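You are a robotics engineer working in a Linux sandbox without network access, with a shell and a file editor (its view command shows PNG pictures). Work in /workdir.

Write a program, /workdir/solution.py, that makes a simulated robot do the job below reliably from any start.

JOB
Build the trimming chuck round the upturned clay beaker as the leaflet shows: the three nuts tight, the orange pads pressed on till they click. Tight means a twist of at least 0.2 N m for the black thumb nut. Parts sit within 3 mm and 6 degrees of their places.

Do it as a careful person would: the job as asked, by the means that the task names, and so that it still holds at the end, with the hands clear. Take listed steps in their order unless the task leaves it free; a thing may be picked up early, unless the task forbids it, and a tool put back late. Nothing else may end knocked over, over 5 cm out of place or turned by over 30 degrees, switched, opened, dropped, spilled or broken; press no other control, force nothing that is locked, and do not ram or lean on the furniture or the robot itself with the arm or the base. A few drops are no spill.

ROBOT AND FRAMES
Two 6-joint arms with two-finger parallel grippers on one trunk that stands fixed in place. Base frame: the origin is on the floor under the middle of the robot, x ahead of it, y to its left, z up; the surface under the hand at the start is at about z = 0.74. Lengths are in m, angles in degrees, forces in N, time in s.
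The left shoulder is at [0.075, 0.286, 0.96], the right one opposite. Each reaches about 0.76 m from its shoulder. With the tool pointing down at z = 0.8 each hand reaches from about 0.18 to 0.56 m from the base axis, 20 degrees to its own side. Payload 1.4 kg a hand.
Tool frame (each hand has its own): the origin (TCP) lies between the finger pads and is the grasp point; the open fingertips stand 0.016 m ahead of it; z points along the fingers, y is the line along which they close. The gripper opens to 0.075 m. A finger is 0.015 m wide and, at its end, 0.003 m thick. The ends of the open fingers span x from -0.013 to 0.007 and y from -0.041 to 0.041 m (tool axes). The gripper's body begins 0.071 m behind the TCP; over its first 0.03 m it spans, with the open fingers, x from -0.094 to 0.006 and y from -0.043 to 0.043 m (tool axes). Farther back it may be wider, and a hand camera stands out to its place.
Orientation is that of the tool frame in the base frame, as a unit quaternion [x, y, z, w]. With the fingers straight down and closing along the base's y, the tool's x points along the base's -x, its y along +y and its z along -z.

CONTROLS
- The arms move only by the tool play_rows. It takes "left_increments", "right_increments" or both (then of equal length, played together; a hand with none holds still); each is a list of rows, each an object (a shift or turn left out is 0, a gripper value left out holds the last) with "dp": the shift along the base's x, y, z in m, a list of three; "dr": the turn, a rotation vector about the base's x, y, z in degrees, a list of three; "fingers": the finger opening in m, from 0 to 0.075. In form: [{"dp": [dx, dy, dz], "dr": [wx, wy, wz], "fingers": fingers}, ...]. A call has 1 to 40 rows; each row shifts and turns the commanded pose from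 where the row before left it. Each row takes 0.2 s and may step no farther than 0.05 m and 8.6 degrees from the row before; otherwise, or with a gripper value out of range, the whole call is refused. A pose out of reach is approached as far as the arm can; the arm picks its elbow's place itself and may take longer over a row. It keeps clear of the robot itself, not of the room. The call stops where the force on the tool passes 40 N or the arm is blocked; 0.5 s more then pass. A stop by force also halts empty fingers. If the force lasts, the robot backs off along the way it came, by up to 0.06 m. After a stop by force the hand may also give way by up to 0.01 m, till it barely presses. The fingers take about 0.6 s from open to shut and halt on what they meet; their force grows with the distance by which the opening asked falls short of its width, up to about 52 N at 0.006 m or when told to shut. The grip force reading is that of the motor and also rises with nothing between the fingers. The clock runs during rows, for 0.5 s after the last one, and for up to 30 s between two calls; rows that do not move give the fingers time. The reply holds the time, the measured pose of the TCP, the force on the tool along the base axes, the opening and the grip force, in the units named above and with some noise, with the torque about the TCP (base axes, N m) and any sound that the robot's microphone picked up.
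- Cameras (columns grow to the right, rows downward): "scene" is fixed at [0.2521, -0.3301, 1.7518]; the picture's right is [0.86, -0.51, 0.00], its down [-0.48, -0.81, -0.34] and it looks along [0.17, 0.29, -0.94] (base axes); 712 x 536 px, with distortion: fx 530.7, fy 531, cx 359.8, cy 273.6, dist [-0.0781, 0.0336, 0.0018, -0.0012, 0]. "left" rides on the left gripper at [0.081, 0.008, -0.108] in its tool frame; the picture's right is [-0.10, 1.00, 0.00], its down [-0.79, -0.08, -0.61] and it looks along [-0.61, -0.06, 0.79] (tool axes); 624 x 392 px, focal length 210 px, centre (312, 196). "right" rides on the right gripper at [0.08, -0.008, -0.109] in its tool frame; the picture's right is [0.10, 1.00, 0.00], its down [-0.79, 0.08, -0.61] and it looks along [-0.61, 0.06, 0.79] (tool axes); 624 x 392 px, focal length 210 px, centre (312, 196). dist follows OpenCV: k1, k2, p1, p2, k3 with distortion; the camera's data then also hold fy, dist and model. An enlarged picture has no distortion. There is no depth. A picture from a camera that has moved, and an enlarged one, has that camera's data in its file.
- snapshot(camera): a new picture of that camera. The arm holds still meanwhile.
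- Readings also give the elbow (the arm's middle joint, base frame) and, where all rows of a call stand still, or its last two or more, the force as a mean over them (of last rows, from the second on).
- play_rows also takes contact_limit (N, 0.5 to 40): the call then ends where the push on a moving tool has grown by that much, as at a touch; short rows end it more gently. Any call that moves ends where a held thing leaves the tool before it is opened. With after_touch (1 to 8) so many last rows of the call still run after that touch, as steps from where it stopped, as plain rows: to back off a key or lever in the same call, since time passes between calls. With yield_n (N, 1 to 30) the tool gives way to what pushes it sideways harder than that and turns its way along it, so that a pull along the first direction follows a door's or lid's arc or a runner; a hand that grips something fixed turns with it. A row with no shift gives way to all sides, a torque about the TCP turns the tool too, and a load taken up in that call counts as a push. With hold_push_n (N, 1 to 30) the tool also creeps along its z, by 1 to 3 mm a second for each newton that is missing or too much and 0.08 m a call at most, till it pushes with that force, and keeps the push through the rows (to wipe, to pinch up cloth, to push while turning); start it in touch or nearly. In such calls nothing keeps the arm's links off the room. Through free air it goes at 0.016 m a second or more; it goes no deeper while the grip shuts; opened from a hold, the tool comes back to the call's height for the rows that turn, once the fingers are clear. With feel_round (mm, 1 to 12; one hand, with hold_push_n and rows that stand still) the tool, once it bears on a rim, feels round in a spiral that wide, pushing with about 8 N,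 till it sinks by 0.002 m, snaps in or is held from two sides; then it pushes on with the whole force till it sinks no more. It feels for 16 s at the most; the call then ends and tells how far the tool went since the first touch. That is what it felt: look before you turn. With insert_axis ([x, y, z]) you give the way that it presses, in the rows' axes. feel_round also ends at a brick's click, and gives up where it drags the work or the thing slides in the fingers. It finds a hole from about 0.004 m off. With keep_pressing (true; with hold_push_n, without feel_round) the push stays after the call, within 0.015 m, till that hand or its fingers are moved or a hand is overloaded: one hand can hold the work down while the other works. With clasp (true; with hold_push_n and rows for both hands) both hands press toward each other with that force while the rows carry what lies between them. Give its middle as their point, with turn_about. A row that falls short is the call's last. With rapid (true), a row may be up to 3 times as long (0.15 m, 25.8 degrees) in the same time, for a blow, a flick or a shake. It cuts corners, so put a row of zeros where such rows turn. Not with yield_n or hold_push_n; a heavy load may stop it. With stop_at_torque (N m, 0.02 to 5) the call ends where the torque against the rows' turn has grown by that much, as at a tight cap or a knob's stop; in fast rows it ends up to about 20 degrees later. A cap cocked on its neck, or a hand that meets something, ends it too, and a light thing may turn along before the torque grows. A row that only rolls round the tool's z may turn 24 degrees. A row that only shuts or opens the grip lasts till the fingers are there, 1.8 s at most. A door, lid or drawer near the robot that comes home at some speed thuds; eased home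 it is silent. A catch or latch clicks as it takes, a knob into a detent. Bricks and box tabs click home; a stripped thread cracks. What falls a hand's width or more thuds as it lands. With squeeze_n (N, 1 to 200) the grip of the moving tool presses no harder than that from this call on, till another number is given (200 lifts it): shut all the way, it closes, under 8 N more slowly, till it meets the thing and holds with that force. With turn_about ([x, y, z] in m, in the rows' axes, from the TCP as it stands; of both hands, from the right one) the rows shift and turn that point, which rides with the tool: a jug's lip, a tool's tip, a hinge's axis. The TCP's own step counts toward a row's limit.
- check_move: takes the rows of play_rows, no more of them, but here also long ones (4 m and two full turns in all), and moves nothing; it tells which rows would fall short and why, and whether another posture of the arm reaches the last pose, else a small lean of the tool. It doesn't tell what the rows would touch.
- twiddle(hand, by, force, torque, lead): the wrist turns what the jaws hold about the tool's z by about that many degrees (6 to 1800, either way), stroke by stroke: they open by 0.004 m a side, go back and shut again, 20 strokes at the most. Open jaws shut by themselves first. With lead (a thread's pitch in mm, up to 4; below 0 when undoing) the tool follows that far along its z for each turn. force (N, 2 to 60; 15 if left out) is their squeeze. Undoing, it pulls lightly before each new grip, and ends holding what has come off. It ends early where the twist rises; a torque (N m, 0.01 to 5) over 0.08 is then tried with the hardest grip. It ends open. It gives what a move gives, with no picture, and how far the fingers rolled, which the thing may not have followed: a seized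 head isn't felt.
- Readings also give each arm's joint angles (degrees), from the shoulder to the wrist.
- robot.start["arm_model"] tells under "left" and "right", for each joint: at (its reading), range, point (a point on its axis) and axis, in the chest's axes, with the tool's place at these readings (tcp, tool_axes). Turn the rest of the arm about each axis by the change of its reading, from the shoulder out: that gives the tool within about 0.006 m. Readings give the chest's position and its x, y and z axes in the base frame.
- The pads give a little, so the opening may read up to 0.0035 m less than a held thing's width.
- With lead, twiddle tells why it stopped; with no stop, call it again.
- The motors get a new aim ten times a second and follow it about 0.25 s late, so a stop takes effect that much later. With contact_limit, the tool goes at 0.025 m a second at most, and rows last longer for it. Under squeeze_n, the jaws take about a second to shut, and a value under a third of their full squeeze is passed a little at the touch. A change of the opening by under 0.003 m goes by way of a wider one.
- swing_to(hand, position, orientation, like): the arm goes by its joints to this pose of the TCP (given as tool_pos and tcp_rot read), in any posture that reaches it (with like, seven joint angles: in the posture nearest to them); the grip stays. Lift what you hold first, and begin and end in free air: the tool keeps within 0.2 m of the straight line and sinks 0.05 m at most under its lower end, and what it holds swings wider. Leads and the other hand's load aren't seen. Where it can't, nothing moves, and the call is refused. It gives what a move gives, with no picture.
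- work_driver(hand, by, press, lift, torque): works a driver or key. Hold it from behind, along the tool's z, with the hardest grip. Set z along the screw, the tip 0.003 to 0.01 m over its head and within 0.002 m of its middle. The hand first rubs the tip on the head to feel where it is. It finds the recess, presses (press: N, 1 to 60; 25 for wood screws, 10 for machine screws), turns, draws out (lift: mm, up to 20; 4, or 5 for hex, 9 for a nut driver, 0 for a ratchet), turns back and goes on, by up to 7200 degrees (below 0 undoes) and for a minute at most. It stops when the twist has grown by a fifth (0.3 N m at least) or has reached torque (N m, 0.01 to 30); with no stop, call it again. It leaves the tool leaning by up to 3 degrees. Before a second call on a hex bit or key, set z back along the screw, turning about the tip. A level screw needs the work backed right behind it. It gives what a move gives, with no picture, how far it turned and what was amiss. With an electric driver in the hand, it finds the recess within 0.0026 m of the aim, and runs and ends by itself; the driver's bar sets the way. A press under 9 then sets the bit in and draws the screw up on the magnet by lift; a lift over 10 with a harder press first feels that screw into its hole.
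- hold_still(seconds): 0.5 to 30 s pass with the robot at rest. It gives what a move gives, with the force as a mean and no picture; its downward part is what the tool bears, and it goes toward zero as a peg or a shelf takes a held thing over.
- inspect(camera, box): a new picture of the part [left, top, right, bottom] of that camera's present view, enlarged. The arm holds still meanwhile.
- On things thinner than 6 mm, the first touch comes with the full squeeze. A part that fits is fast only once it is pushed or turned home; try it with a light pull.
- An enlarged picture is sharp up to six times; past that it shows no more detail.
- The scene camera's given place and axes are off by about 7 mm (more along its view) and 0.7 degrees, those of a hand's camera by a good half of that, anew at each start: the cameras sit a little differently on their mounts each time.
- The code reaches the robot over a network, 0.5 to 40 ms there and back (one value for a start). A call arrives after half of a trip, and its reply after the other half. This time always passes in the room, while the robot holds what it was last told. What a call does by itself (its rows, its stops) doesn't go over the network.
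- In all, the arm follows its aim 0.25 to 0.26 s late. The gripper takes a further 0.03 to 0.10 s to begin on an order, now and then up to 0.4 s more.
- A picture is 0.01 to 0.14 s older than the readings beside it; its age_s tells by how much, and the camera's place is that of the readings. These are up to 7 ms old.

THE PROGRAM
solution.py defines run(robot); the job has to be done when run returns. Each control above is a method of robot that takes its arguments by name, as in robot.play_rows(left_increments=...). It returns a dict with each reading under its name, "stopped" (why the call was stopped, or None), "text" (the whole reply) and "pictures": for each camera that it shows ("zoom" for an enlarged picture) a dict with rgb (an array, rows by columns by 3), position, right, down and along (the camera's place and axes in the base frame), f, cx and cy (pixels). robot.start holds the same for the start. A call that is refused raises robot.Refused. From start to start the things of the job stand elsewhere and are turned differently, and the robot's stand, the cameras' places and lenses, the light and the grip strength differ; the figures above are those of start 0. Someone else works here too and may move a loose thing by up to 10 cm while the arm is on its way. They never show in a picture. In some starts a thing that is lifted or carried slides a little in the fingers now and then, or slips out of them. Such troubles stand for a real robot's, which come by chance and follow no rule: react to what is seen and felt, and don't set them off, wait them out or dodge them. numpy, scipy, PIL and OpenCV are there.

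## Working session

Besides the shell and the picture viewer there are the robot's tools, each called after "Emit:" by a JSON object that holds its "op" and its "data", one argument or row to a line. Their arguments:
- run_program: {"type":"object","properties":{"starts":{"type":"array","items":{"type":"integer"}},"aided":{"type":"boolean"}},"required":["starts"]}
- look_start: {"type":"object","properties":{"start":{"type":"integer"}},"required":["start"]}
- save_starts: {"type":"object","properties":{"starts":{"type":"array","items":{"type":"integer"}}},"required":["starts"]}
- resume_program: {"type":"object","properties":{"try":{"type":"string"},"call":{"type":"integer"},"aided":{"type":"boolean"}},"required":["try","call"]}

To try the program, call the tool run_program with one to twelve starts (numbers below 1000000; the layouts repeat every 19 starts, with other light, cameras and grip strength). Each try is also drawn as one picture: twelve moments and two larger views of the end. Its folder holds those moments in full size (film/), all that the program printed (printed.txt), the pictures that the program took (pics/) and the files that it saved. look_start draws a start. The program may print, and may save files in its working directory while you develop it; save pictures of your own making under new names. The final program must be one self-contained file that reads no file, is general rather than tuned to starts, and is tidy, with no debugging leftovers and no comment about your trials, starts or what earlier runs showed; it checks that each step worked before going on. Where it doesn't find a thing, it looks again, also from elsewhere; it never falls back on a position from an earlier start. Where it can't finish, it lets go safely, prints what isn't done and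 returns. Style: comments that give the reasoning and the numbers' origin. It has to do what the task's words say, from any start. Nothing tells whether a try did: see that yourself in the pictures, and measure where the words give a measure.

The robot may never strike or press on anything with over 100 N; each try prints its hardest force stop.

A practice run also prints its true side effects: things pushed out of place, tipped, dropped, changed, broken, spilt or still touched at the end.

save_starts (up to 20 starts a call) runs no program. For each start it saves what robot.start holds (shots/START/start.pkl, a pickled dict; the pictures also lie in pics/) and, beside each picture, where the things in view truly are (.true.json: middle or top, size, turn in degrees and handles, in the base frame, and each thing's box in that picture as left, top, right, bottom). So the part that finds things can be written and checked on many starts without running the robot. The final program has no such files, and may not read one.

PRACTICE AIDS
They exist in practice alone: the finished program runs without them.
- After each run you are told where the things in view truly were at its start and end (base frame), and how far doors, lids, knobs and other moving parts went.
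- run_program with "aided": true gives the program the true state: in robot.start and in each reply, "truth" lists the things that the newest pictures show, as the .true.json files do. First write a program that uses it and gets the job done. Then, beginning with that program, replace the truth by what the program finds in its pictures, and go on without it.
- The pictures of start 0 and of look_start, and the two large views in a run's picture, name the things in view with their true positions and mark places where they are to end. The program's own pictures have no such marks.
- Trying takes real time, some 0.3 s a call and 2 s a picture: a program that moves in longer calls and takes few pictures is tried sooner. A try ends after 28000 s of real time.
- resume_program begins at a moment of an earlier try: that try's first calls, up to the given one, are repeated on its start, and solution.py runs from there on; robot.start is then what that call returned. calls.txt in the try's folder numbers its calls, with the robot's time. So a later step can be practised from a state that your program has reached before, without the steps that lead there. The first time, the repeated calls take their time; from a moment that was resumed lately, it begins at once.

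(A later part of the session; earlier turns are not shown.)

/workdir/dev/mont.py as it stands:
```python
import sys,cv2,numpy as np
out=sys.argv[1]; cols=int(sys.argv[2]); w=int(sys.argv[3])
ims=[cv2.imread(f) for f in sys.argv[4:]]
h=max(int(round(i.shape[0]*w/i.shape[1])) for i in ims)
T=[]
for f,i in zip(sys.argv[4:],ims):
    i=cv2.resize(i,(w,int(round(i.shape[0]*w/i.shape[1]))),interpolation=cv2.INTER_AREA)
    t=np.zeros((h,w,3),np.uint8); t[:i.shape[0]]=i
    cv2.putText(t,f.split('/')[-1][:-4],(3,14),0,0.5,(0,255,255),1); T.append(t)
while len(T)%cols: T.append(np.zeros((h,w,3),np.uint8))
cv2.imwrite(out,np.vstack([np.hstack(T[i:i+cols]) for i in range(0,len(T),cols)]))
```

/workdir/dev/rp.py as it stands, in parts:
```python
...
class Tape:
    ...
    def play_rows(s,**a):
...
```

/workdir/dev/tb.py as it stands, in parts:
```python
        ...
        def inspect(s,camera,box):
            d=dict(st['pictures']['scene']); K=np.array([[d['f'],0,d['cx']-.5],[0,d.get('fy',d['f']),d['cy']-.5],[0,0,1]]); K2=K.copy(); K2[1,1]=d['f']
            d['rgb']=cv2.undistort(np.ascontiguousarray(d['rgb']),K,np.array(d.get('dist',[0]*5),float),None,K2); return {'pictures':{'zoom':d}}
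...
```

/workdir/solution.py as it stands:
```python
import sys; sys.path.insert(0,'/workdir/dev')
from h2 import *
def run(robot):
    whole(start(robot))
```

```bash
cd /workdir && cp tmp/solution_v3.py solution.py; n=$(grep -n "did not click" runs/056_start329/log.txt | head -1 | cut -d: -f1); sed -n "$((n-48)),$((n+12))p" runs/056_start329/log.txt | cut -c1-200
```

```text
[921] look {'rod': 0.84} ld[ 0.09 -0.08 -0.12 -0.01  0.   -0.01] rd[-0.16 -0.04 -0.04 -0.01  0.    0.02] rodd[-0.6   0.2  -1.31  0.08  0.19 -0.34]
   at [ 1.3 20.3] 0.4 lag [-0.3 -0.3 -0.5]
   lowered -0.1 [ 0.3 -0.2  3.4]
[931] look {'rod': 0.92} ld[ 0.07 -0.09 -0.08 -0.02 -0.01 -0.06] rd[-0.12  0.01  0.47  0.28 -0.21  0.01] rodd[  1.66   1.33 -19.64   0.75  -1.1   -0.01]
   at [0.8 0.6] 1.0 lag [ 0.3 -0.1  3.7]
[936] look {'rod': 0.93} ld[ 0.06  0.06 -0.07 -0.   -0.03 -0.04] rd[ 0.12 -0.6  -0.68 -0.04  0.11 -0.02] rodd[-0.56 -0.1  -0.16 -0.54  0.91  0.01]
   final rod 2 [0.6 0.7] 0.1
===== pad 3 call 936 t 1516.1
SAVED s_056_start329_936 at call 936
[937] look {'pad': 0.91} padd[0. 0. 0. 0. 0. 0.]
[938] look {'pad': 0.9} padd[0. 0. 0. 0. 0. 0.]
[939] look {'spinner': 0.91} spinnerd[0. 0. 0. 0. 0. 0.]
plan pad 6.32 right 42 40 -25  (6.5, 0) [0.49 0.07 0.74] [ 0.63 -0.16  0.84]
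[942] look {'pad': 0.95} rd[-0.04  0.13 -0.4   0.1  -0.28  0.  ] padd[ 0.53 -1.34  0.01 -0.01  0.02  0.02]
[944] look {'pad': 0.95} rd[-0.04  0.07 -0.15  0.01 -0.07  0.03] padd[ 0.23 -0.4   0.01 -0.    0.01 -4.03]
[946] look {'pad': 0.96} rd[ 0.07 -0.13 -0.17 -0.04  0.    0.  ] padd[-0.27  0.5   0.02  0.01 -0.   -0.17]
[949] look {'pad': 0.95} rd[0. 0. 0. 0. 0. 0.] padd[ 1.13 -0.77 23.49  0.01 -0.02 -0.15]
!! lost right 0.863 0.891 [2.3 2.6 0. ]
[953] look {'plate': 0.91} ld[0.12 3.32 0.53 0.03 0.02 0.44] rd[2.26 2.57 0.03 0.16 0.45 1.9 ]
[955] look {'pad': 0.88} ld[ 0.07  0.2   0.1  -0.01  0.03 -0.04] rd[-0.53 -0.28  0.24 -0.02 -0.06 -0.47] padd[ 144.23 -229.84  103.98   -0.25    0.59  -60.16]
[958] look {'pad': 0.75} ld[ 0.11  0.12  0.03 -0.02  0.02 -0.04] rd[-0.37  0.03 -0.42  0.15  0.01 -0.01] padd[ -1.37  -2.65 -14.69   0.17  -0.29  -1.25]
   at [ 0.9 13.8] 0.4 lag [-0.2  0.3 -1.4]
   lowered 12.6 [3.7 0.3 4.7]
   lowered -0.1 [0.1 0.2 3.4]
   press [-0.1  0.1  5.7] [1.2 2.1 7.2] True
[973] look {'pad': 0.78} ld[-0.07 -0.01  0.14 -0.01  0.06 -0.04] rd[ 0.47 -0.05 -0.24  0.    0.05 -0.01] padd[-0.03 -0.3   0.89  0.14  0.23 -0.  ]
   seated pad 3 0.7793103448275862 [0.4 0.9] 0.3
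===== pad 1 call 973 t 1590.9
SAVED s_056_start329_973 at call 973
[974] look {'spinner': 0.94} spinnerd[0. 0. 0. 0. 0. 0.]
plan pad 6.24 left 54 -25 -60  (6.5, 7) [0.65 0.05 0.74] [ 0.58 -0.09  0.84]
[976] look {'pad': 0.92} ld[ 0.54  0.02 -1.17 -0.2   0.    0.14] padd[-0.33 -1.94  0.12  0.03  0.03  0.01]
[978] look {'pad': 0.94} ld[ 0.13 -0.11 -0.57 -0.11 -0.04 -0.01] padd[-0.51  0.17  0.05  0.03  0.01  2.  ]
[980] look {'pad': 0.92} ld[ 0.09 -0.04 -0.05 -0.02 -0.05 -0.04] padd[-0.21  0.17  0.01  0.01  0.01  4.76]
[984] look {'pad': 0.93} ld[0. 0. 0. 0. 0. 0.] padd[ 1.65 -1.49 24.24 -1.29  0.07 -0.25]
[989] look {'plate': 0.92} ld[ 0.32  1.64 -0.3   0.26  0.09  0.32] rd[-1.4  -1.76  0.77  0.17 -0.18 -0.94]
[991] look {'pad': 0.89} ld[ 0.03 -0.15 -0.31 -0.09  0.02 -0.04] rd[-0.04  0.11  0.05 -0.03 -0.01 -0.04] padd[ -65.94 -131.01  101.01    1.05   -0.04  -34.38]
[994] look {'pad': 0.85} ld[ 0.3  -0.1  -0.14 -0.02  0.05 -0.03] rd[-0.   -0.08 -0.15 -0.01 -0.01  0.02] padd[ 0.93 -0.59 -9.82 -0.2  -0.46 -0.26]
   at [ 1.2 16.6] 0.2 lag [0.3 0.7 0.5]
[997] look {'pad': 0.91} ld[-0.04  0.13 -0.71  0.06  0.05 -0.03] rd[-0.01 -0.04 -0.05 -0.   -0.01  0.  ] padd[ 0.01 -0.61 -3.05  0.21  0.26 -0.29]
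   at [ 0.6 13.6] 0.3 lag [ 0.5  0.2 -1.4]
   lowered 1.1 [ 1.7 -1.4  4.4]
[1005] look {'pad': 0.85} ld[ 0.05 -0.1   0.71 -0.01 -0.13 -0.11] rd[ 0.04 -0.06 -0.03 -0.   -0.01 -0.01] padd[  1.67  -2.08 -11.57  -0.55  -0.8   -0.14]
   at [0.2 2. ] 0.7 lag [ 1.9 -1.2  4.6]
   press [ 1.5 -2.5  8.2] [-0.8  2.6  8.2] False
   press [ 1.6 -2.6 10.3] [-3.6  4.7  9.1] False
   press [ 1.8 -3.  12.2] [-6.7  6.6  9.8] False
   press [ 1.9 -3.2 14.1] [-6.   6.9 11.7] False
!! pad 1: the pad 1 did not click
[1015] look {'pad': 0.92} ld[ 0.43 -0.3   1.46 -0.44 -0.34  0.01] padd[-167.34   74.23  -42.18   -3.17   -2.06   18.36]
[1021] look {'pad': 0.04} ld[0. 0. 0. 0. 0. 0.] padd[0. 0. 0. 0. 0. 0.]
[1024] look {'pad': 0.1} ld[0. 0. 0. 0. 0. 0.] rd[0. 0. 0. 0. 0. 0.] padd[0. 0. 0. 0. 0. 0.]
  find[scene] rack [(0.84, 0.3, -0.241)]
  find[scene] pad [(0.92, 0.68, 0.194)]
  find[scene] spinner [(0.93, 0.507, -0.565)]
[1042] look {'plate': 0.92} ld[ 0.45 -1.67  0.58 -0.17 -0.02 -0.12]
[1044] look {'plate': 0.94} rd[-0.02 -0.06  0.29 -0.23  0.01 -0.57]
   lead pad [0.37 0.02 0.74] [(0.5, 90, 19), (0.49, 90, 19), (0.27, 0, 0)]
   lead pad [ 0.31 -0.22  0.74] [(0.55, 90, 19), (0.39, 90, 44), (0.38, 90, 19), (0.37, 90, 44), (0.12, 0, 25)]
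   lead pad [ 0.3  -0.27  0.74] [(0.54, 90, 19), (0.42, 90, 44), (0.36, 90, 44), (0.35, 90, 19), (0.12, 0, 25)]
   lead pad [ 0.29 -0.31  0.74] [(0.52, 90, 19), (0.5, 90, 19), (0.45, 90, 44), (0.42, 90, 44), (0.42, 0, 0), (0.21, 0, 25)]
```

```bash
cd /workdir && ls runs/056_start329 | grep -v "^L" | head -20; sed -n 995,1016p runs/056_start329/calls.txt | tr '\n' ';'; echo; cat dev/h.py | head -70; python dev/mont.py tmp/m.png 1 1400 runs/056_start329/L0997.jpg runs/056_start329/L1005.jpg runs/056_start329/L1015.jpg
```

```text
M0091.png
M1088.png
M1247.png
M1428.png
M1606.png
M1783.png
calls.txt
film
film.png
log.txt
pics
printed.txt
solution.py
995 1641.3 s play_rows;996 1641.3 s inspect;997 1641.3 s inspect;998 1643.5 s play_rows;999 1644.9 s play_rows;1000 1646.2 s play_rows;1001 1647.6 s play_rows;1002 1648.9 s play_rows;1003 1650.3 s play_rows;1004 1650.3 s inspect;1005 1650.4 s inspect;1006 1652.5 s play_rows;1007 1653.9 s play_rows;1008 1655.2 s play_rows;1009 1656.5 s play_rows;1010 1657.9 s play_rows;1011 1658.8 s play_rows;1012 1660.8 s play_rows;1013 1664.2 s play_rows;1014 1671.6 s play_rows;1015 1671.6 s inspect;1016 1674.9 s play_rows;
"""dev harness: builds state from truth, logs overlays"""
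import sys,os,time; sys.path.insert(0,'/workdir/dev')
from lib import *
KIND={'chuck plate':'plate','centre pin':'pin','centring cone':'cone','leather-hard beaker':'beaker','trimming spinner':'spinner','chuck slider':'slider','chuck rod':'rod','black thumb nut':'nut','chuck pad':'pad'}
def from_truth(t):
    k=KIND[t['name']]; x,y,_=t['centre']; yaw=t['yaw']*DEG
    if k=='plate':
        th=Thing(k,upright(x,y,PLATE_FACE,yaw+90*DEG)); th.fitted=True; return th
    p=upright(x,y,t['foot_top_z'][0],yaw)
    if k=='slider': p=p@frame((-0.0228,0,0))
    return Thing(k,p,STANDING)
class Count:
    def __init__(s,r,n=0): s._r=r; s.n=n; s.start=r.start; s.Refused=r.Refused; s.last=None; s.truth=None; s.t=0
    def __getattr__(s,k):
        f=getattr(s._r,k)
        def g(**a):
            s.n+=1; r=f(**a); s.last=r; s.t=r.get('time_s',s.t)
            if 'truth' in r: s.truth=r['truth']
            return r
        return g
def overlay(eyes,name):
    ims=[draw(list(g.values())) for g in eyes.last[0] if g]
    if ims: tile(ims,2,name+'.jpg')
def extra(text): return [l for l in text.split('\n') if l and not l.startswith(('left_','right_','chest','time_s','truth')) and 'joints allow' not in l]
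KEEP=True
def devhands(robot,start,cls=None):
    robot=Count(robot); H=(cls or Hands)(robot)
    H.things+=[from_truth(t) for t in json.load(open(f'/workdir/shots/{start}/pics/000_scene.true.json'))['things'] if t['name'] in KIND]
    instrument(H); return H
def instrument(H):
    robot=H.robot
    study=H.eyes.study
    def st(P,wanted,*a,**k):
        old=[a_.pose for a_ in H.arms]; ot=[t.pose for t in wanted]; sh=study(P,wanted,*a,**k)
        print(f'[{robot.n}] look',{k.kind:v and round(v,2) for k,v in sh.items()},*[f'{a_.side[0]}d{show6(gap(a_.pose,o))}' for a_,o in zip(H.arms,old) if any(p.arm is a_ for p in P)],*[f'{t.kind}d{show6(gap(t.pose,o))}' for t,o in zip(wanted,ot) if t.kind!='plate'])
        overlay(H.eyes,'L%04d'%robot.n)
        if KEEP: pickle.dump([[(s.picture.rgb,s.picture.f,s.picture.centre,s.camera.pose,t.kind,id(t),s.thing.pose,[([c.points for c in b[0]],b[1],b[2]) for b in s.blockers()]) for t,s in g.items()] for g in H.eyes.last[0]],open('K%04d.pkl'%robot.n,'wb'))
        return sh
    H.eyes.study=st
def save(H,name):
    mis=H.__dict__.pop('mishaps',None); r=H.robot; st=H.eyes.__dict__.pop('study',None); last=H.eyes.__dict__.pop('last',None)
    class P(pickle.Pickler):
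        def persistent_id(s,o): return 'robot' if o is r else None
    P(open(f'/workdir/tmp/{name}.pkl','wb')).dump((H,r.n)); H.eyes.study=st; H.eyes.last=last; H.mishaps=mis; print('SAVED',name,'at call',r.n)
def load(robot,name):
    robot=Count(robot)
    class U(pickle.Unpickler):
        def persistent_load(s,i): return robot
    H,robot.n=U(open(f'/workdir/tmp/{name}.pkl','rb')).load(); instrument(H)
    for t in H.things: t.shape=SHAPES[t.kind]
    for k,v in dict(dropped=[],last_move=None,failed=[]).items(): H.__dict__.setdefault(k,v)
    for a in H.arms: a.outward=1 if a.side=='left' else -1
    H.eyes.__dict__.setdefault('mirages',[]); H.mishaps=Trouble,robot.Refused,ValueError,cv2.error
    return H
def rep(arm,tag,text=''):
    print(f'[{arm.robot.n}]',tag,'lag',show6(gap(arm.reading,arm.command)),'F',arm.force,'T',arm.torque,'w',arm.opening,extra(text))
```

View /workdir/tmp/m.png

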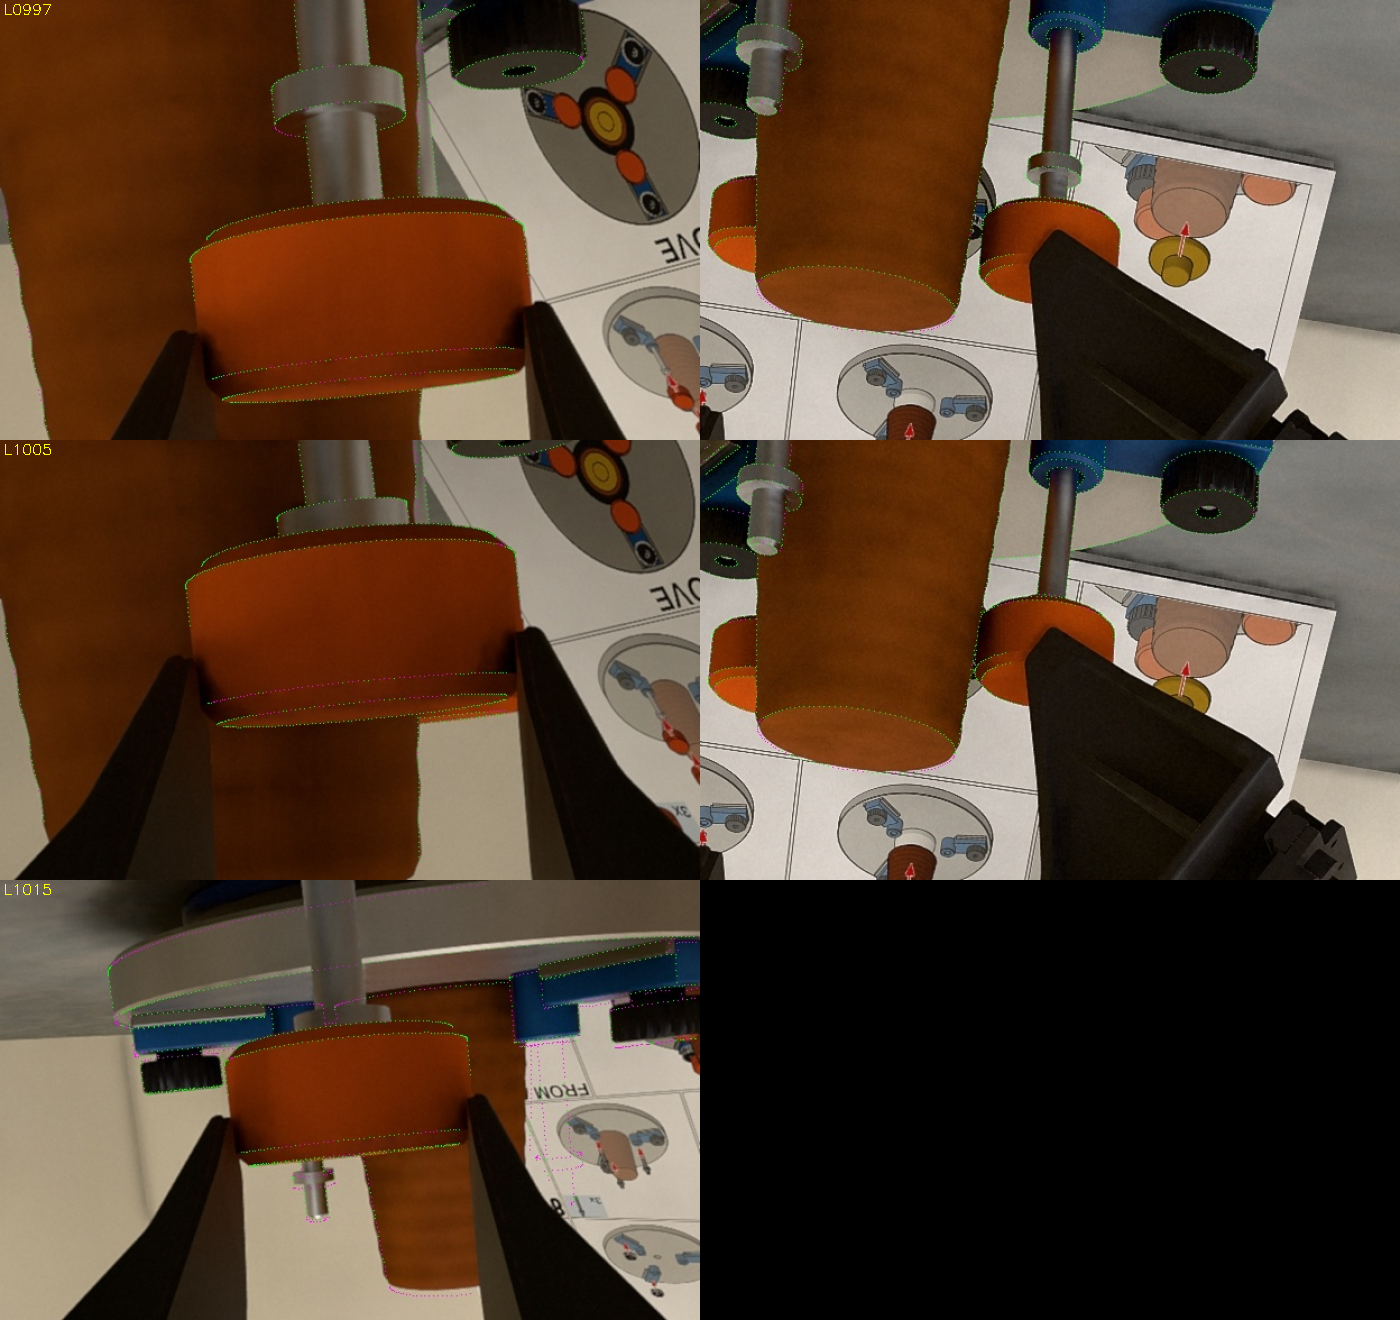

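```bash
cd /workdir && cat > solution.py <<'E'
import time
def show(tag, r):
    T = r.get("truth"); T = (T["things"] if isinstance(T, dict) else T) or []
    print(tag, r.get("left_tool_pos"), r.get("left_ft_force"), [l for l in r["text"].split("\n") if l and not l.startswith(("left_", "right_", "chest", "truth")) and "joints allow" not in l], [(t["name"], t["foot_top_z"]) for t in T if abs(t["centre"][1] + 0.114) < 0.01 and t["centre"][2] > 0.8])
def run(robot):
    show("start", robot.start)
    show("i1", robot.inspect(camera="left", box=[222, 130, 402, 250]))
    show("i2", robot.inspect(camera="right", box=[222, 130, 402, 250]))
    time.sleep(0.8)
    for i in range(5):
        show("press", robot.play_rows(left_increments=[{"dp": [0, 0, -0.001]}] * 3 + [{}]))
        show("i", robot.inspect(camera="left", box=[222, 130, 402, 250]))
    show("up", robot.play_rows(left_increments=[{"dp": [0, 0, 0.003]}] * 10 + [{}]))
    show("i", robot.inspect(camera="right", box=[222, 130, 402, 250]))
E
```

```text
(no output)
```

Emit:
{"op": "resume_program", "data": {
  "try": "056_start329",
  "call": 1003,
  "aided": true
}}

```text
start 329: the program ran to its end; ended at 1661 s after 14 calls; force stops 0; side effects: tc pad0 is still touched; picture: runs/057_start329/film.png
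truly, at the start (base frame, m): chuck plate middle [0.583, -0.164, 0.77], turned 4.0 degrees; centre pin middle [0.541, -0.351, 0.763], turned -8.0 degrees; centring cone middle [0.407, -0.184, 0.752], turned 14.0 degrees; leather-hard beaker middle [0.398, -0.418, 0.792], turned 105.0 degrees; trimming spinner middle [0.504, -0.586, 0.749], turned -58.0 degrees; chuck slider middle [0.352, 0.117, 0.751], turned 89.0 degrees; chuck rod middle [0.304, -0.243, 0.781], turned -104.0 degrees; chuck slider middle [0.572, 0.113, 0.751], turned 116.0 degrees; chuck rod middle [0.294, -0.285, 0.781], turned -104.0 degrees; chuck slider middle [0.285, -0.067, 0.751], turned -4.0 degrees; chuck rod middle [0.284, -0.328, 0.781], turned -104.0 degrees; black thumb nut middle [0.329, 0.038, 0.747], turned -129.0 degrees; chuck pad middle [0.644, 0.021, 0.749], turned 1.0 degrees; black thumb nut middle [0.4, -0.093, 0.747], turned -85.0 degrees; chuck pad middle [0.677, 0.168, 0.749], turned 174.0 degrees; black thumb nut middle [0.556, 0.031, 0.747], turned -27.0 degrees
truly, at the end (base frame, m): chuck plate middle [0.582, -0.164, 0.77], turned 4.0 degrees; centre pin middle [0.583, -0.164, 0.785], turned 12.0 degrees; centring cone middle [0.583, -0.165, 0.788], turned 44.0 degrees; leather-hard beaker middle [0.583, -0.166, 0.828], turned 134.0 degrees; trimming spinner middle [0.504, -0.586, 0.749], turned -58.0 degrees; chuck slider middle [0.648, -0.196, 0.787], turned -26.0 degrees; chuck slider middle [0.578, -0.091, 0.787], turned 95.0 degrees; chuck rod middle [0.581, -0.115, 0.827], turned -146.0 degrees; chuck slider middle [0.522, -0.205, 0.787], turned -146.0 degrees; chuck rod middle [0.541, -0.192, 0.816], turned -129.0 degrees; black thumb nut middle [0.665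, -0.204, 0.795], turned 140.0 degrees; chuck pad middle [0.582, -0.116, 0.859], turned -41.0 degrees; black thumb nut middle [0.576, -0.072, 0.795], turned -138.0 degrees; chuck pad middle [0.677, 0.168, 0.749], turned 174.0 degrees; black thumb nut middle [0.506, -0.215, 0.795], turned -97.0 degrees; chuck pad middle [0.628, -0.186, 0.848], turned 21.0 degrees
start [0.5773, -0.0989, 0.8584] [-0.6, -0.3, 1.9] ['time_s: 1650.3'] [('chuck rod', [0.78, 0.852]), ('chuck pad', [0.84, 0.858])]
i1 None None ['3.27 times; it has an f, cx and cy of its own'] [('chuck rod', [0.78, 0.852]), ('chuck pad', [0.84, 0.858])]
i2 None None ['3.27 times; it has an f, cx and cy of its own'] [('chuck rod', [0.78, 0.852]), ('chuck pad', [0.84, 0.858])]
press [0.577, -0.1001, 0.8569] [1.7, 0.7, 3.9] ['time_s: 1652.5', 'heard: snap'] [('chuck rod', [0.779, 0.852]), ('chuck pad', [0.839, 0.857])]
i None None ['3.27 times; it has an f, cx and cy of its own'] [('chuck rod', [0.779, 0.852]), ('chuck pad', [0.839, 0.857])]
press [0.5768, -0.1009, 0.8562] [-0.5, 1.0, 6.0] ['time_s: 1653.9'] [('chuck rod', [0.779, 0.852]), ('chuck pad', [0.838, 0.858])]
i None None ['3.27 times; it has an f, cx and cy of its own'] [('chuck rod', [0.779, 0.852]), ('chuck pad', [0.838, 0.858])]
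press [0.5773, -0.1015, 0.8554] [-2.4, 2.6, 7.5] ['time_s: 1655.3'] [('chuck rod', [0.779, 0.852]), ('chuck pad', [0.838, 0.858])]
i None None ['3.27 times; it has an f, cx and cy of its own'] [('chuck rod', [0.779, 0.852]), ('chuck pad', [0.838, 0.858])]
press [0.5779, -0.1026, 0.8547] [-5.4, 4.6, 9.0] ['time_s: 1656.7'] [('chuck rod', [0.779, 0.852]), ('chuck pad', [0.837, 0.859])]
i None None ['3.27 times; it has an f, cx and cy of its own'] [('chuck rod', [0.779, 0.852]), ('chuck pad', [0.837, 0.859])]
press [0.5784, -0.1034, 0.8542] [-7.3, 6.4, 10.4] ['time_s: 1658.1'] [('chuck rod', [0.779, 0.853]), ('chuck pad', [0.837, 0.859])]
i None None ['3.27 times; it has an f, cx and cy of its own'] [('chuck rod', [0.779, 0.853]), ('chuck pad', [0.837, 0.859])]
up [0.5778, -0.1003, 0.8691] [1.6, -1.6, -1.5] ['time_s: 1660.9'] [('chuck rod', [0.79, 0.863]), ('chuck pad', [0.848, 0.869])]
i None None ['3.27 times; it has an f, cx and cy of its own'] [('chuck rod', [0.79, 0.863]), ('chuck pad', [0.848, 0.869])]
```

```bash
cd /workdir && cp tmp/solution_v3.py solution.py; cat runs/057_start329/printed.txt | cut -c1-400
```

```text
start [0.5773, -0.0989, 0.8584] [-0.6, -0.3, 1.9] ['time_s: 1650.3'] [('chuck rod', [0.78, 0.852]), ('chuck pad', [0.84, 0.858])]
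i1 None None ['3.27 times; it has an f, cx and cy of its own'] [('chuck rod', [0.78, 0.852]), ('chuck pad', [0.84, 0.858])]
i2 None None ['3.27 times; it has an f, cx and cy of its own'] [('chuck rod', [0.78, 0.852]), ('chuck pad', [0.84, 0.858])]
press [0.577, -0.1001, 0.8569] [1.7, 0.7, 3.9] ['time_s: 1652.5', 'heard: snap'] [('chuck rod', [0.779, 0.852]), ('chuck pad', [0.839, 0.857])]
i None None ['3.27 times; it has an f, cx and cy of its own'] [('chuck rod', [0.779, 0.852]), ('chuck pad', [0.839, 0.857])]
press [0.5768, -0.1009, 0.8562] [-0.5, 1.0, 6.0] ['time_s: 1653.9'] [('chuck rod', [0.779, 0.852]), ('chuck pad', [0.838, 0.858])]
i None None ['3.27 times; it has an f, cx and cy of its own'] [('chuck rod', [0.779, 0.852]), ('chuck pad', [0.838, 0.858])]
press [0.5773, -0.1015, 0.8554] [-2.4, 2.6, 7.5] ['time_s: 1655.3'] [('chuck rod', [0.779, 0.852]), ('chuck pad', [0.838, 0.858])]
i None None ['3.27 times; it has an f, cx and cy of its own'] [('chuck rod', [0.779, 0.852]), ('chuck pad', [0.838, 0.858])]
press [0.5779, -0.1026, 0.8547] [-5.4, 4.6, 9.0] ['time_s: 1656.7'] [('chuck rod', [0.779, 0.852]), ('chuck pad', [0.837, 0.859])]
i None None ['3.27 times; it has an f, cx and cy of its own'] [('chuck rod', [0.779, 0.852]), ('chuck pad', [0.837, 0.859])]
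press [0.5784, -0.1034, 0.8542] [-7.3, 6.4, 10.4] ['time_s: 1658.1'] [('chuck rod', [0.779, 0.853]), ('chuck pad', [0.837, 0.859])]
i None None ['3.27 times; it has an f, cx and cy of its own'] [('chuck rod', [0.779, 0.853]), ('chuck pad', [0.837, 0.859])]
up [0.5778, -0.1003, 0.8691] [1.6, -1.6, -1.5] ['time_s: 1660.9'] [('chuck rod', [0.79, 0.863]), ('chuck pad', [0.848, 0.869])]
i None None ['3.27 times; it has an f, cx and cy of its own'] [('chuck rod', [0.79, 0.863]), ('chuck pad', [0.848, 0.869])]
```

```bash
cd /workdir; grep -h "press" runs/0[345]*/log.txt | awk '{print $NF}' | sort | uniq -c; L=runs/056_start321/log.txt; for n in $(grep -n "note stopped" $L | cut -d: -f1); do sed -n "$((n-9)),$((n+3))p" $L | cut -c1-190; echo ------; done
```

```text
      1 14.9]
      1 16.4]
      1 8.4]
     20 False
     82 True
      1 ]
     30 snap
   lowered 4.8 [1.4 1.  5. ]
[312] look {'nut': 0.83} ld[-0.03  0.07  0.08  0.01 -0.04 -0.01] rd[ 1.23 -0.02  0.01  0.47 -0.41 -0.15] nutd[  2.4    0.34 -10.21   0.27   0.37  -0.59]
   at [3.5 4.8] 0.4 lag [1.6 1.1 4.9]
[317] look {'nut': 0.75} ld[ 0.01  0.11 -0.04  0.02  0.01  0.01] rd[-0.87 -0.48 -0.68 -0.37  0.42 -0.01] nutd[-4.22 -1.2   1.19 -0.65  1.09  0.02]
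   final nut 1 [0.9 6.9] 1.2
strokes right 48 [ 60. -20.]
[319] look {'nut': 0.86} rd[-4.78 -2.92  0.58  0.01  0.21 -0.19] nutd[ 0.73  0.43  0.08  0.39 -0.09 -0.01]
[321] look {'nut': 0.86} rd[-2.85 -1.2  -1.21  0.06  0.   -0.03] nutd[ 1.14 -0.2  -0.28  0.08 -0.6  -0.  ]
[323] look {'nut': 0.82} rd[-2.18 -0.5   0.43 -0.06  0.01 -0.06] nutd[ 0.67 -0.12 -0.18 -0.1  -0.08  0.  ]
!! note stopped in row 6 (right hand): the force on the tool passed its limit at 40 N (the readings are from after the stop); the commanded pose is now the measured one
!! nut 1: the right arm was stopped on its way
  find[scene] rack [(0.9, 0.467, -0.288)]
  find[scene] rod [(0.9, 0.468, -0.311), (0.89, 0.469, -0.356), (0.87, 0.467, -0.267)]
------
   seated pad 1 0.856655290102389 [1.1 1.2] 0.7
===== pad 3 call 1144 t 1795.9
SAVED s_056_start321_1144 at call 1144
[1145] look {'pad': 0.98} padd[0. 0. 0. 0. 0. 0.]
plan pad 10.35 right 54 35 70  (6.5, 7) [0.61 0.1  0.74] [ 0.64 -0.2   0.84]
[1148] look {'pad': 0.91} rd[ 0.17  0.19  1.3   0.25 -0.34 -0.  ] padd[-1.63 -1.44 -0.03 -0.02  0.02 -0.33]
[1150] look {'pad': 0.95} rd[ 0.26 -0.08 -0.27 -0.05 -0.03 -0.02] padd[-1.52  0.48  0.02  0.01  0.01  1.91]
[1152] look {'pad': 0.98} rd[ 0.12 -0.35 -0.   -0.02  0.01 -0.09] padd[-0.49  1.37  0.    0.   -0.    5.69]
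[1156] look {'pad': 0.96} rd[0. 0. 0. 0. 0. 0.] padd[ 1.24  0.34 22.48 -1.99 -2.37  0.09]
!! note stopped in row 32 (right hand): the force on the tool passed its limit at 40 N (the readings are from after the stop); the commanded pose is now the measured one
!! pad 3: the right arm was stopped on its way
!! note stopped in row 7 (right hand): the force on the tool passed its limit at 40 N (the readings are from after the stop); the commanded pose is now the measured one
[1163] look {'pad': 0.95} rd[0. 0. 0. 0. 0. 0.] padd[-206.62 -100.72   11.06    1.81    0.98    7.6 ]
------
SAVED s_056_start321_1144 at call 1144
[1145] look {'pad': 0.98} padd[0. 0. 0. 0. 0. 0.]
plan pad 10.35 right 54 35 70  (6.5, 7) [0.61 0.1  0.74] [ 0.64 -0.2   0.84]
[1148] look {'pad': 0.91} rd[ 0.17  0.19  1.3   0.25 -0.34 -0.  ] padd[-1.63 -1.44 -0.03 -0.02  0.02 -0.33]
[1150] look {'pad': 0.95} rd[ 0.26 -0.08 -0.27 -0.05 -0.03 -0.02] padd[-1.52  0.48  0.02  0.01  0.01  1.91]
[1152] look {'pad': 0.98} rd[ 0.12 -0.35 -0.   -0.02  0.01 -0.09] padd[-0.49  1.37  0.    0.   -0.    5.69]
[1156] look {'pad': 0.96} rd[0. 0. 0. 0. 0. 0.] padd[ 1.24  0.34 22.48 -1.99 -2.37  0.09]
!! note stopped in row 32 (right hand): the force on the tool passed its limit at 40 N (the readings are from after the stop); the commanded pose is now the measured one
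!! pad 3: the right arm was stopped on its way
!! note stopped in row 7 (right hand): the force on the tool passed its limit at 40 N (the readings are from after the stop); the commanded pose is now the measured one
[1163] look {'pad': 0.95} rd[0. 0. 0. 0. 0. 0.] padd[-206.62 -100.72   11.06    1.81    0.98    7.6 ]
[1172] look {'pad': 0.97} rd[ 0.23  0.04 -0.61  0.14 -0.14 -0.05] padd[-1.97  0.08  0.02 -0.01  0.01  5.88]
  find[scene] rack [(0.89, 0.466, -0.288)]
------
```

```bash
cd /workdir && L=runs/056_start310/log.txt; grep -n "^=====\|^!!\|^plan" $L | sed -n '1,200p' | cut -c1-130 | grep -n "" | sed -n '3,16p;34,80p' | cut -d: -f2-
```

```text
31:plan slider 2.37 right 33 110 -5  (0, 0) [0.34 0.08 0.74] [ 0.62 -0.19  0.78]
36:!! lost left 0.786 0.9 [ 4.6 19.  -0.4]
50:===== slider 1 call 162 t 109.5
57:plan slider 2.76 right 48 35 15  (0, 0) [0.57 0.08 0.74] [ 0.56 -0.12  0.78]
62:!! lost right 0.854 0.897 [-6.  -1.3  0.8]
129:!! slider 1: the slider 1 will not go in
146:===== slider 1 call 423 t 363.9
157:plan slider 1.58 right 27 50 15  (0, 0) [0.39 0.11 0.74] [ 0.56 -0.12  0.78]
218:!! slider 1: the slider 1 will not go in
236:===== slider 1 call 671 t 593.2
246:plan slider 2.44 right 27 -15 5  (0, 0) [ 0.45 -0.32  0.74] [ 0.56 -0.12  0.78]
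264:===== slider 2 call 721 t 641.2
271:plan slider 1.68 right 15 105 -35  (0, 0) [ 0.25 -0.07  0.74] [ 0.53 -0.2   0.78]
285:===== nut 3 call 763 t 692.6
674:===== pad 3 call 1473 t 1990.9
679:plan pad 6.68 right 39 40 -25  (6.5, 0) [0.47 0.04 0.74] [ 0.62 -0.19  0.84]
699:!! slip pad 0.31 0.5948717948717949
702:!! pad 3: the pad is not to be seen in the fingers
711:===== pad 3 call 1534 t 2133.3
717:plan pad 7.53 right 36 80 -20  (6.5, 0) [0.3  0.06 0.74] [ 0.62 -0.19  0.84]
737:!! slip pad 0.38 0.5989304812834224
740:!! pad 3: the pad is not to be seen in the fingers
749:===== pad 3 call 1594 t 2268.6
755:plan pad 8.48 right 36 50 -20  (6.5, 0) [0.3  0.06 0.74] [ 0.62 -0.19  0.84]
775:!! slip pad 0.57 0.5780821917808219
784:!! pad 3: the pad 3 has not stayed in its place
791:===== pad 3 call 1660 t 2407.1
797:===== pad 1 call 1664 t 2407.1
802:plan pad 6.37 left 54 -25 -60  (6.5, 7) [0.63 0.01 0.74] [ 0.56 -0.12  0.84]
806:!! pad 1: the pad was not between the fingers
813:===== pad 1 call 1705 t 2481.4
818:plan pad 7.34 left 54 10 -60  (6.5, 7) [0.66 0.16 0.74] [ 0.56 -0.12  0.84]
833:===== pad 2 call 1746 t 2551.3
836:plan pad 6.8 right 54 15 20  (6.5, 4) [0.66 0.   0.74] [ 0.53 -0.2   0.84]
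853:===== spinner call 1788 t 2634.2
856:plan spinner 1.41 right 30 -35 15  (0, 0) [ 0.5  -0.6   0.74] [ 0.57 -0.17  0.88]
875:!! spinner: the spinner does not sit right
881:===== spinner call 1850 t 2726.2
884:plan spinner 2.56 right 36 35 35  (0, 0) [ 0.58 -0.17  0.88] [ 0.57 -0.17  0.88]
904:===== None call 1889 t 2766.2
```

```bash
cd /workdir && L=runs/056_start310/log.txt; sed -n '684,702p;726,740p;765,790p;802,806p;860,875p' $L | cut -c1-190; python dev/mont.py tmp/m.png 1 1400 $(for n in $(sed -n '693,701p' $L | grep -o "^\[[0-9]*\]" | tr -d '[]' | uniq | head -4); do printf "runs/056_start310/L%04d.jpg " $n; done)
```

```text
[1493] look {'plate': 0.92} ld[ 1.49  1.31  4.74 -0.17 -1.    0.11] rd[ 1.33 -0.35  0.13  0.29  0.02  0.25]
[1495] look {'pad': 0.31} ld[0. 0. 0. 0. 0. 0.] rd[0. 0. 0. 0. 0. 0.] padd[0. 0. 0. 0. 0. 0.]
[1495] look {'pad': 0.17} ld[0. 0. 0. 0. 0. 0.] rd[0. 0. 0. 0. 0. 0.] padd[0. 0. 0. 0. 0. 0.]
[1495] look {'pad': 0.32} ld[0. 0. 0. 0. 0. 0.] rd[0. 0. 0. 0. 0. 0.] padd[0. 0. 0. 0. 0. 0.]
[1495] look {'pad': 0.17} ld[0. 0. 0. 0. 0. 0.] rd[0. 0. 0. 0. 0. 0.] padd[0. 0. 0. 0. 0. 0.]
[1495] look {'pad': 0.21} ld[0. 0. 0. 0. 0. 0.] rd[0. 0. 0. 0. 0. 0.] padd[0. 0. 0. 0. 0. 0.]
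[1495] look {'pad': 0.31} ld[0. 0. 0. 0. 0. 0.] rd[0. 0. 0. 0. 0. 0.] padd[0. 0. 0. 0. 0. 0.]
[1495] look {'pad': 0.59} ld[0. 0. 0. 0. 0. 0.] rd[0. 0. 0. 0. 0. 0.] padd[0. 0. 0. 0. 0. 0.]
[1495] look {'pad': 0.32} ld[0. 0. 0. 0. 0. 0.] rd[0. 0. 0. 0. 0. 0.] padd[0. 0. 0. 0. 0. 0.]
[1495] look {'pad': 0.32} ld[0. 0. 0. 0. 0. 0.] rd[0. 0. 0. 0. 0. 0.] padd[0. 0. 0. 0. 0. 0.]
[1495] look {'pad': 0.31} ld[0. 0. 0. 0. 0. 0.] rd[0. 0. 0. 0. 0. 0.] padd[0. 0. 0. 0. 0. 0.]
[1495] look {'pad': 0.28} ld[0. 0. 0. 0. 0. 0.] rd[0. 0. 0. 0. 0. 0.] padd[0. 0. 0. 0. 0. 0.]
[1495] look {'pad': 0.31} ld[0. 0. 0. 0. 0. 0.] rd[0. 0. 0. 0. 0. 0.] padd[0. 0. 0. 0. 0. 0.]
[1495] look {'pad': 0.35} ld[0. 0. 0. 0. 0. 0.] rd[0. 0. 0. 0. 0. 0.] padd[0. 0. 0. 0. 0. 0.]
[1495] look {'pad': 0.59} ld[0. 0. 0. 0. 0. 0.] rd[0. 0. 0. 0. 0. 0.] padd[0. 0. 0. 0. 0. 0.]
!! slip pad 0.31 0.5948717948717949
[1495] look {'pad': 0.59} ld[0. 0. 0. 0. 0. 0.] rd[0. 0. 0. 0. 0. 0.] padd[0. 0. 0. 0. 0. 0.]
[1495] look {'pad': 0.31} ld[0. 0. 0. 0. 0. 0.] rd[0. 0. 0. 0. 0. 0.] padd[0. 0. 0. 0. 0. 0.]
!! pad 3: the pad is not to be seen in the fingers
[1555] look {'pad': 0.19} ld[0. 0. 0. 0. 0. 0.] rd[0. 0. 0. 0. 0. 0.] padd[0. 0. 0. 0. 0. 0.]
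[1555] look {'pad': 0.29} ld[0. 0. 0. 0. 0. 0.] rd[0. 0. 0. 0. 0. 0.] padd[0. 0. 0. 0. 0. 0.]
[1555] look {'pad': 0.34} ld[0. 0. 0. 0. 0. 0.] rd[0. 0. 0. 0. 0. 0.] padd[0. 0. 0. 0. 0. 0.]
[1555] look {'pad': 0.6} ld[0. 0. 0. 0. 0. 0.] rd[0. 0. 0. 0. 0. 0.] padd[0. 0. 0. 0. 0. 0.]
[1555] look {'pad': 0.33} ld[0. 0. 0. 0. 0. 0.] rd[0. 0. 0. 0. 0. 0.] padd[0. 0. 0. 0. 0. 0.]
[1555] look {'pad': 0.36} ld[0. 0. 0. 0. 0. 0.] rd[0. 0. 0. 0. 0. 0.] padd[0. 0. 0. 0. 0. 0.]
[1555] look {'pad': 0.34} ld[0. 0. 0. 0. 0. 0.] rd[0. 0. 0. 0. 0. 0.] padd[0. 0. 0. 0. 0. 0.]
[1555] look {'pad': 0.22} ld[0. 0. 0. 0. 0. 0.] rd[0. 0. 0. 0. 0. 0.] padd[0. 0. 0. 0. 0. 0.]
[1555] look {'pad': 0.35} ld[0. 0. 0. 0. 0. 0.] rd[0. 0. 0. 0. 0. 0.] padd[0. 0. 0. 0. 0. 0.]
[1555] look {'pad': 0.33} ld[0. 0. 0. 0. 0. 0.] rd[0. 0. 0. 0. 0. 0.] padd[0. 0. 0. 0. 0. 0.]
[1555] look {'pad': 0.6} ld[0. 0. 0. 0. 0. 0.] rd[0. 0. 0. 0. 0. 0.] padd[0. 0. 0. 0. 0. 0.]
!! slip pad 0.38 0.5989304812834224
[1555] look {'pad': 0.6} ld[0. 0. 0. 0. 0. 0.] rd[0. 0. 0. 0. 0. 0.] padd[0. 0. 0. 0. 0. 0.]
[1555] look {'pad': 0.38} ld[0. 0. 0. 0. 0. 0.] rd[0. 0. 0. 0. 0. 0.] padd[0. 0. 0. 0. 0. 0.]
!! pad 3: the pad is not to be seen in the fingers
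[1615] look {'pad': 0.19} ld[0. 0. 0. 0. 0. 0.] rd[0. 0. 0. 0. 0. 0.] padd[0. 0. 0. 0. 0. 0.]
[1615] look {'pad': 0.58} ld[0. 0. 0. 0. 0. 0.] rd[0. 0. 0. 0. 0. 0.] padd[0. 0. 0. 0. 0. 0.]
[1615] look {'pad': 0.58} ld[0. 0. 0. 0. 0. 0.] rd[0. 0. 0. 0. 0. 0.] padd[0. 0. 0. 0. 0. 0.]
[1615] look {'pad': 0.22} ld[0. 0. 0. 0. 0. 0.] rd[0. 0. 0. 0. 0. 0.] padd[0. 0. 0. 0. 0. 0.]
[1615] look {'pad': 0.57} ld[0. 0. 0. 0. 0. 0.] rd[0. 0. 0. 0. 0. 0.] padd[0. 0. 0. 0. 0. 0.]
[1615] look {'pad': 0.26} ld[0. 0. 0. 0. 0. 0.] rd[0. 0. 0. 0. 0. 0.] padd[0. 0. 0. 0. 0. 0.]
[1615] look {'pad': 0.25} ld[0. 0. 0. 0. 0. 0.] rd[0. 0. 0. 0. 0. 0.] padd[0. 0. 0. 0. 0. 0.]
[1615] look {'pad': 0.57} ld[0. 0. 0. 0. 0. 0.] rd[0. 0. 0. 0. 0. 0.] padd[0. 0. 0. 0. 0. 0.]
[1615] look {'pad': 0.27} ld[0. 0. 0. 0. 0. 0.] rd[0. 0. 0. 0. 0. 0.] padd[0. 0. 0. 0. 0. 0.]
[1615] look {'pad': 0.58} ld[0. 0. 0. 0. 0. 0.] rd[0. 0. 0. 0. 0. 0.] padd[0. 0. 0. 0. 0. 0.]
!! slip pad 0.57 0.5780821917808219
[1615] look {'pad': 0.58} ld[0. 0. 0. 0. 0. 0.] rd[0. 0. 0. 0. 0. 0.] padd[0. 0. 0. 0. 0. 0.]
[1615] look {'pad': 0.57} ld[-0.02  0.06 -0.02 -0.02 -0.01  0.01] rd[-0.05  0.02  0.03  0.01  0.03 -0.  ] padd[-0.08  0.03  0.03  0.02  0.03 -0.  ]
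[1618] look {'pad': 0.55} ld[ 0.16  0.14 -0.25  0.07 -0.01  0.03] rd[ 0.42 -0.28  0.34 -0.03  0.04  0.02] padd[-1.06  1.67 -9.92 -0.21  0.39  0.16]
   at [ 0.5 18.1] 0.3 lag [-0.   0.5  1.5]
   lowered 0.2 [-0.7 -0.3  3.7]
   press [-0.6 -0.2  5.8] [-5.  -0.7  5. ] True
[1632] look {'pad': 0.12} ld[0. 0. 0. 0. 0. 0.] rd[0. 0. 0. 0. 0. 0.] padd[0. 0. 0. 0. 0. 0.]
   seated pad 3 0.11971830985915492 [0. 0.] 0.0
!! pad 3: the pad 3 has not stayed in its place
  find[scene] rack [(0.89, 0.293, -0.273)]
  find[scene] pad [(0.89, 0.62, -0.189), (0.84, 0.658, 0.157), (0.77, 0.63, 0.013)]
  find[scene] spinner [(0.89, 0.503, -0.596)]
[1648] look {'plate': 0.82} ld[ 0.53 -0.59  0.76 -0.14 -0.14 -0.1 ]
[1650] look {'plate': 0.78} rd[ 1.63  0.74  0.09  0.14 -0.14 -0.38]
MISSING {} cal [array([-1.95, -1.48,  5.54]), array([1.88, 3.99, 0.65])]
plan pad 6.37 left 54 -25 -60  (6.5, 7) [0.63 0.01 0.74] [ 0.56 -0.12  0.84]
[1669] look {'pad': 0.89} ld[-0.35 -3.39 -4.09 -0.44  0.47  0.02] padd[-8.18  2.63  0.32  0.02  0.03 -0.07]
[1671] look {'pad': 0.98} ld[-0.   -0.18 -1.45 -0.16  0.02  0.04] padd[ 0.1   1.09  0.08  0.02  0.   -4.09]
[1673] look {'pad': 0.95} ld[ 0.06 -0.02  0.19 -0.06 -0.01  0.  ] padd[-0.25  0.07 -0.02  0.02 -0.   -0.79]
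!! pad 1: the pad was not between the fingers
[1798] look {'spinner': 0.77} rd[ 0.04  0.1   0.3   0.04  0.21 -0.  ] spinnerd[-0.14 -0.43 -0.03 -0.01 -0.04 -0.01]
[1801] look {'spinner': 0.88} rd[0. 0. 0. 0. 0. 0.] spinnerd[-1.13  2.3  23.22  0.51  0.56  0.11]
[1804] look {'plate': 0.92} ld[-0.04  0.04 -0.04  0.05 -0.01  0.05] rd[ 0.19  1.36 -0.15 -0.12 -0.16 -0.08]
[1806] look {'spinner': 0.9} ld[-0.11  0.01 -0.06 -0.    0.   -0.01] rd[-0.02 -0.3   0.25  0.   -0.04  0.01] spinnerd[ 55.45 426.08 131.17   0.16   0.03  46.45]
[1809] look {'spinner': 0.85} ld[0.14 0.07 0.08 0.   0.   0.03] rd[ 0.34 -0.17  0.01 -0.24 -0.55  0.51] spinnerd[  2.19   0.72 -10.28  -0.14  -0.66   0.27]
   at [1.1 2.9] 0.3 lag [-0.3  0.2 -0.1]
[1812] look {'spinner': 0.85} ld[ 0.02  0.02  0.02 -0.01  0.01  0.01] rd[ 0.23  0.2   0.29  0.01 -0.04  0.05] spinnerd[ 1.06 -0.16  1.3   0.08 -0.05 -0.3 ]
   at [0.2 4.1] 0.2 lag [-0.2 -0.3  0.8]
   lowered 0.7 [ 0.8 -0.3  1.2]
[1816] look {'spinner': 0.82} ld[ 0.02 -0.02  0.06  0.01  0.    0.  ] rd[ 0.15  0.28  0.02 -0.04 -0.08 -0.05] spinnerd[ 0.7   0.24 -3.23 -0.15 -0.38 -0.07]
   at [0.7 0.9] 0.3 lag [ 0.7 -0.2  1.3]
[1820] look {'spinner': 0.82} ld[ 0.01 -0.03  0.04  0.    0.   -0.01] rd[-0.21  0.62  0.13 -0.02 -0.08  0.04] spinnerd[-0.03  0.33 -0.03  0.16 -0.1   0.06]
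   at [0.8 0.9] 0.3 lag [ 0.7 -0.3  1.2]
[1825] look {'spinner': 0.82} ld[0.04 0.08 0.03 0.   0.01 0.02] rd[-0.04  0.51  0.43 -0.08 -0.41  0.22] spinnerd[ 0.22  0.27 -0.17 -0.4  -0.13 -0.  ]
   final spinner [2.  0.9] 0.7
!! spinner: the spinner does not sit right
```

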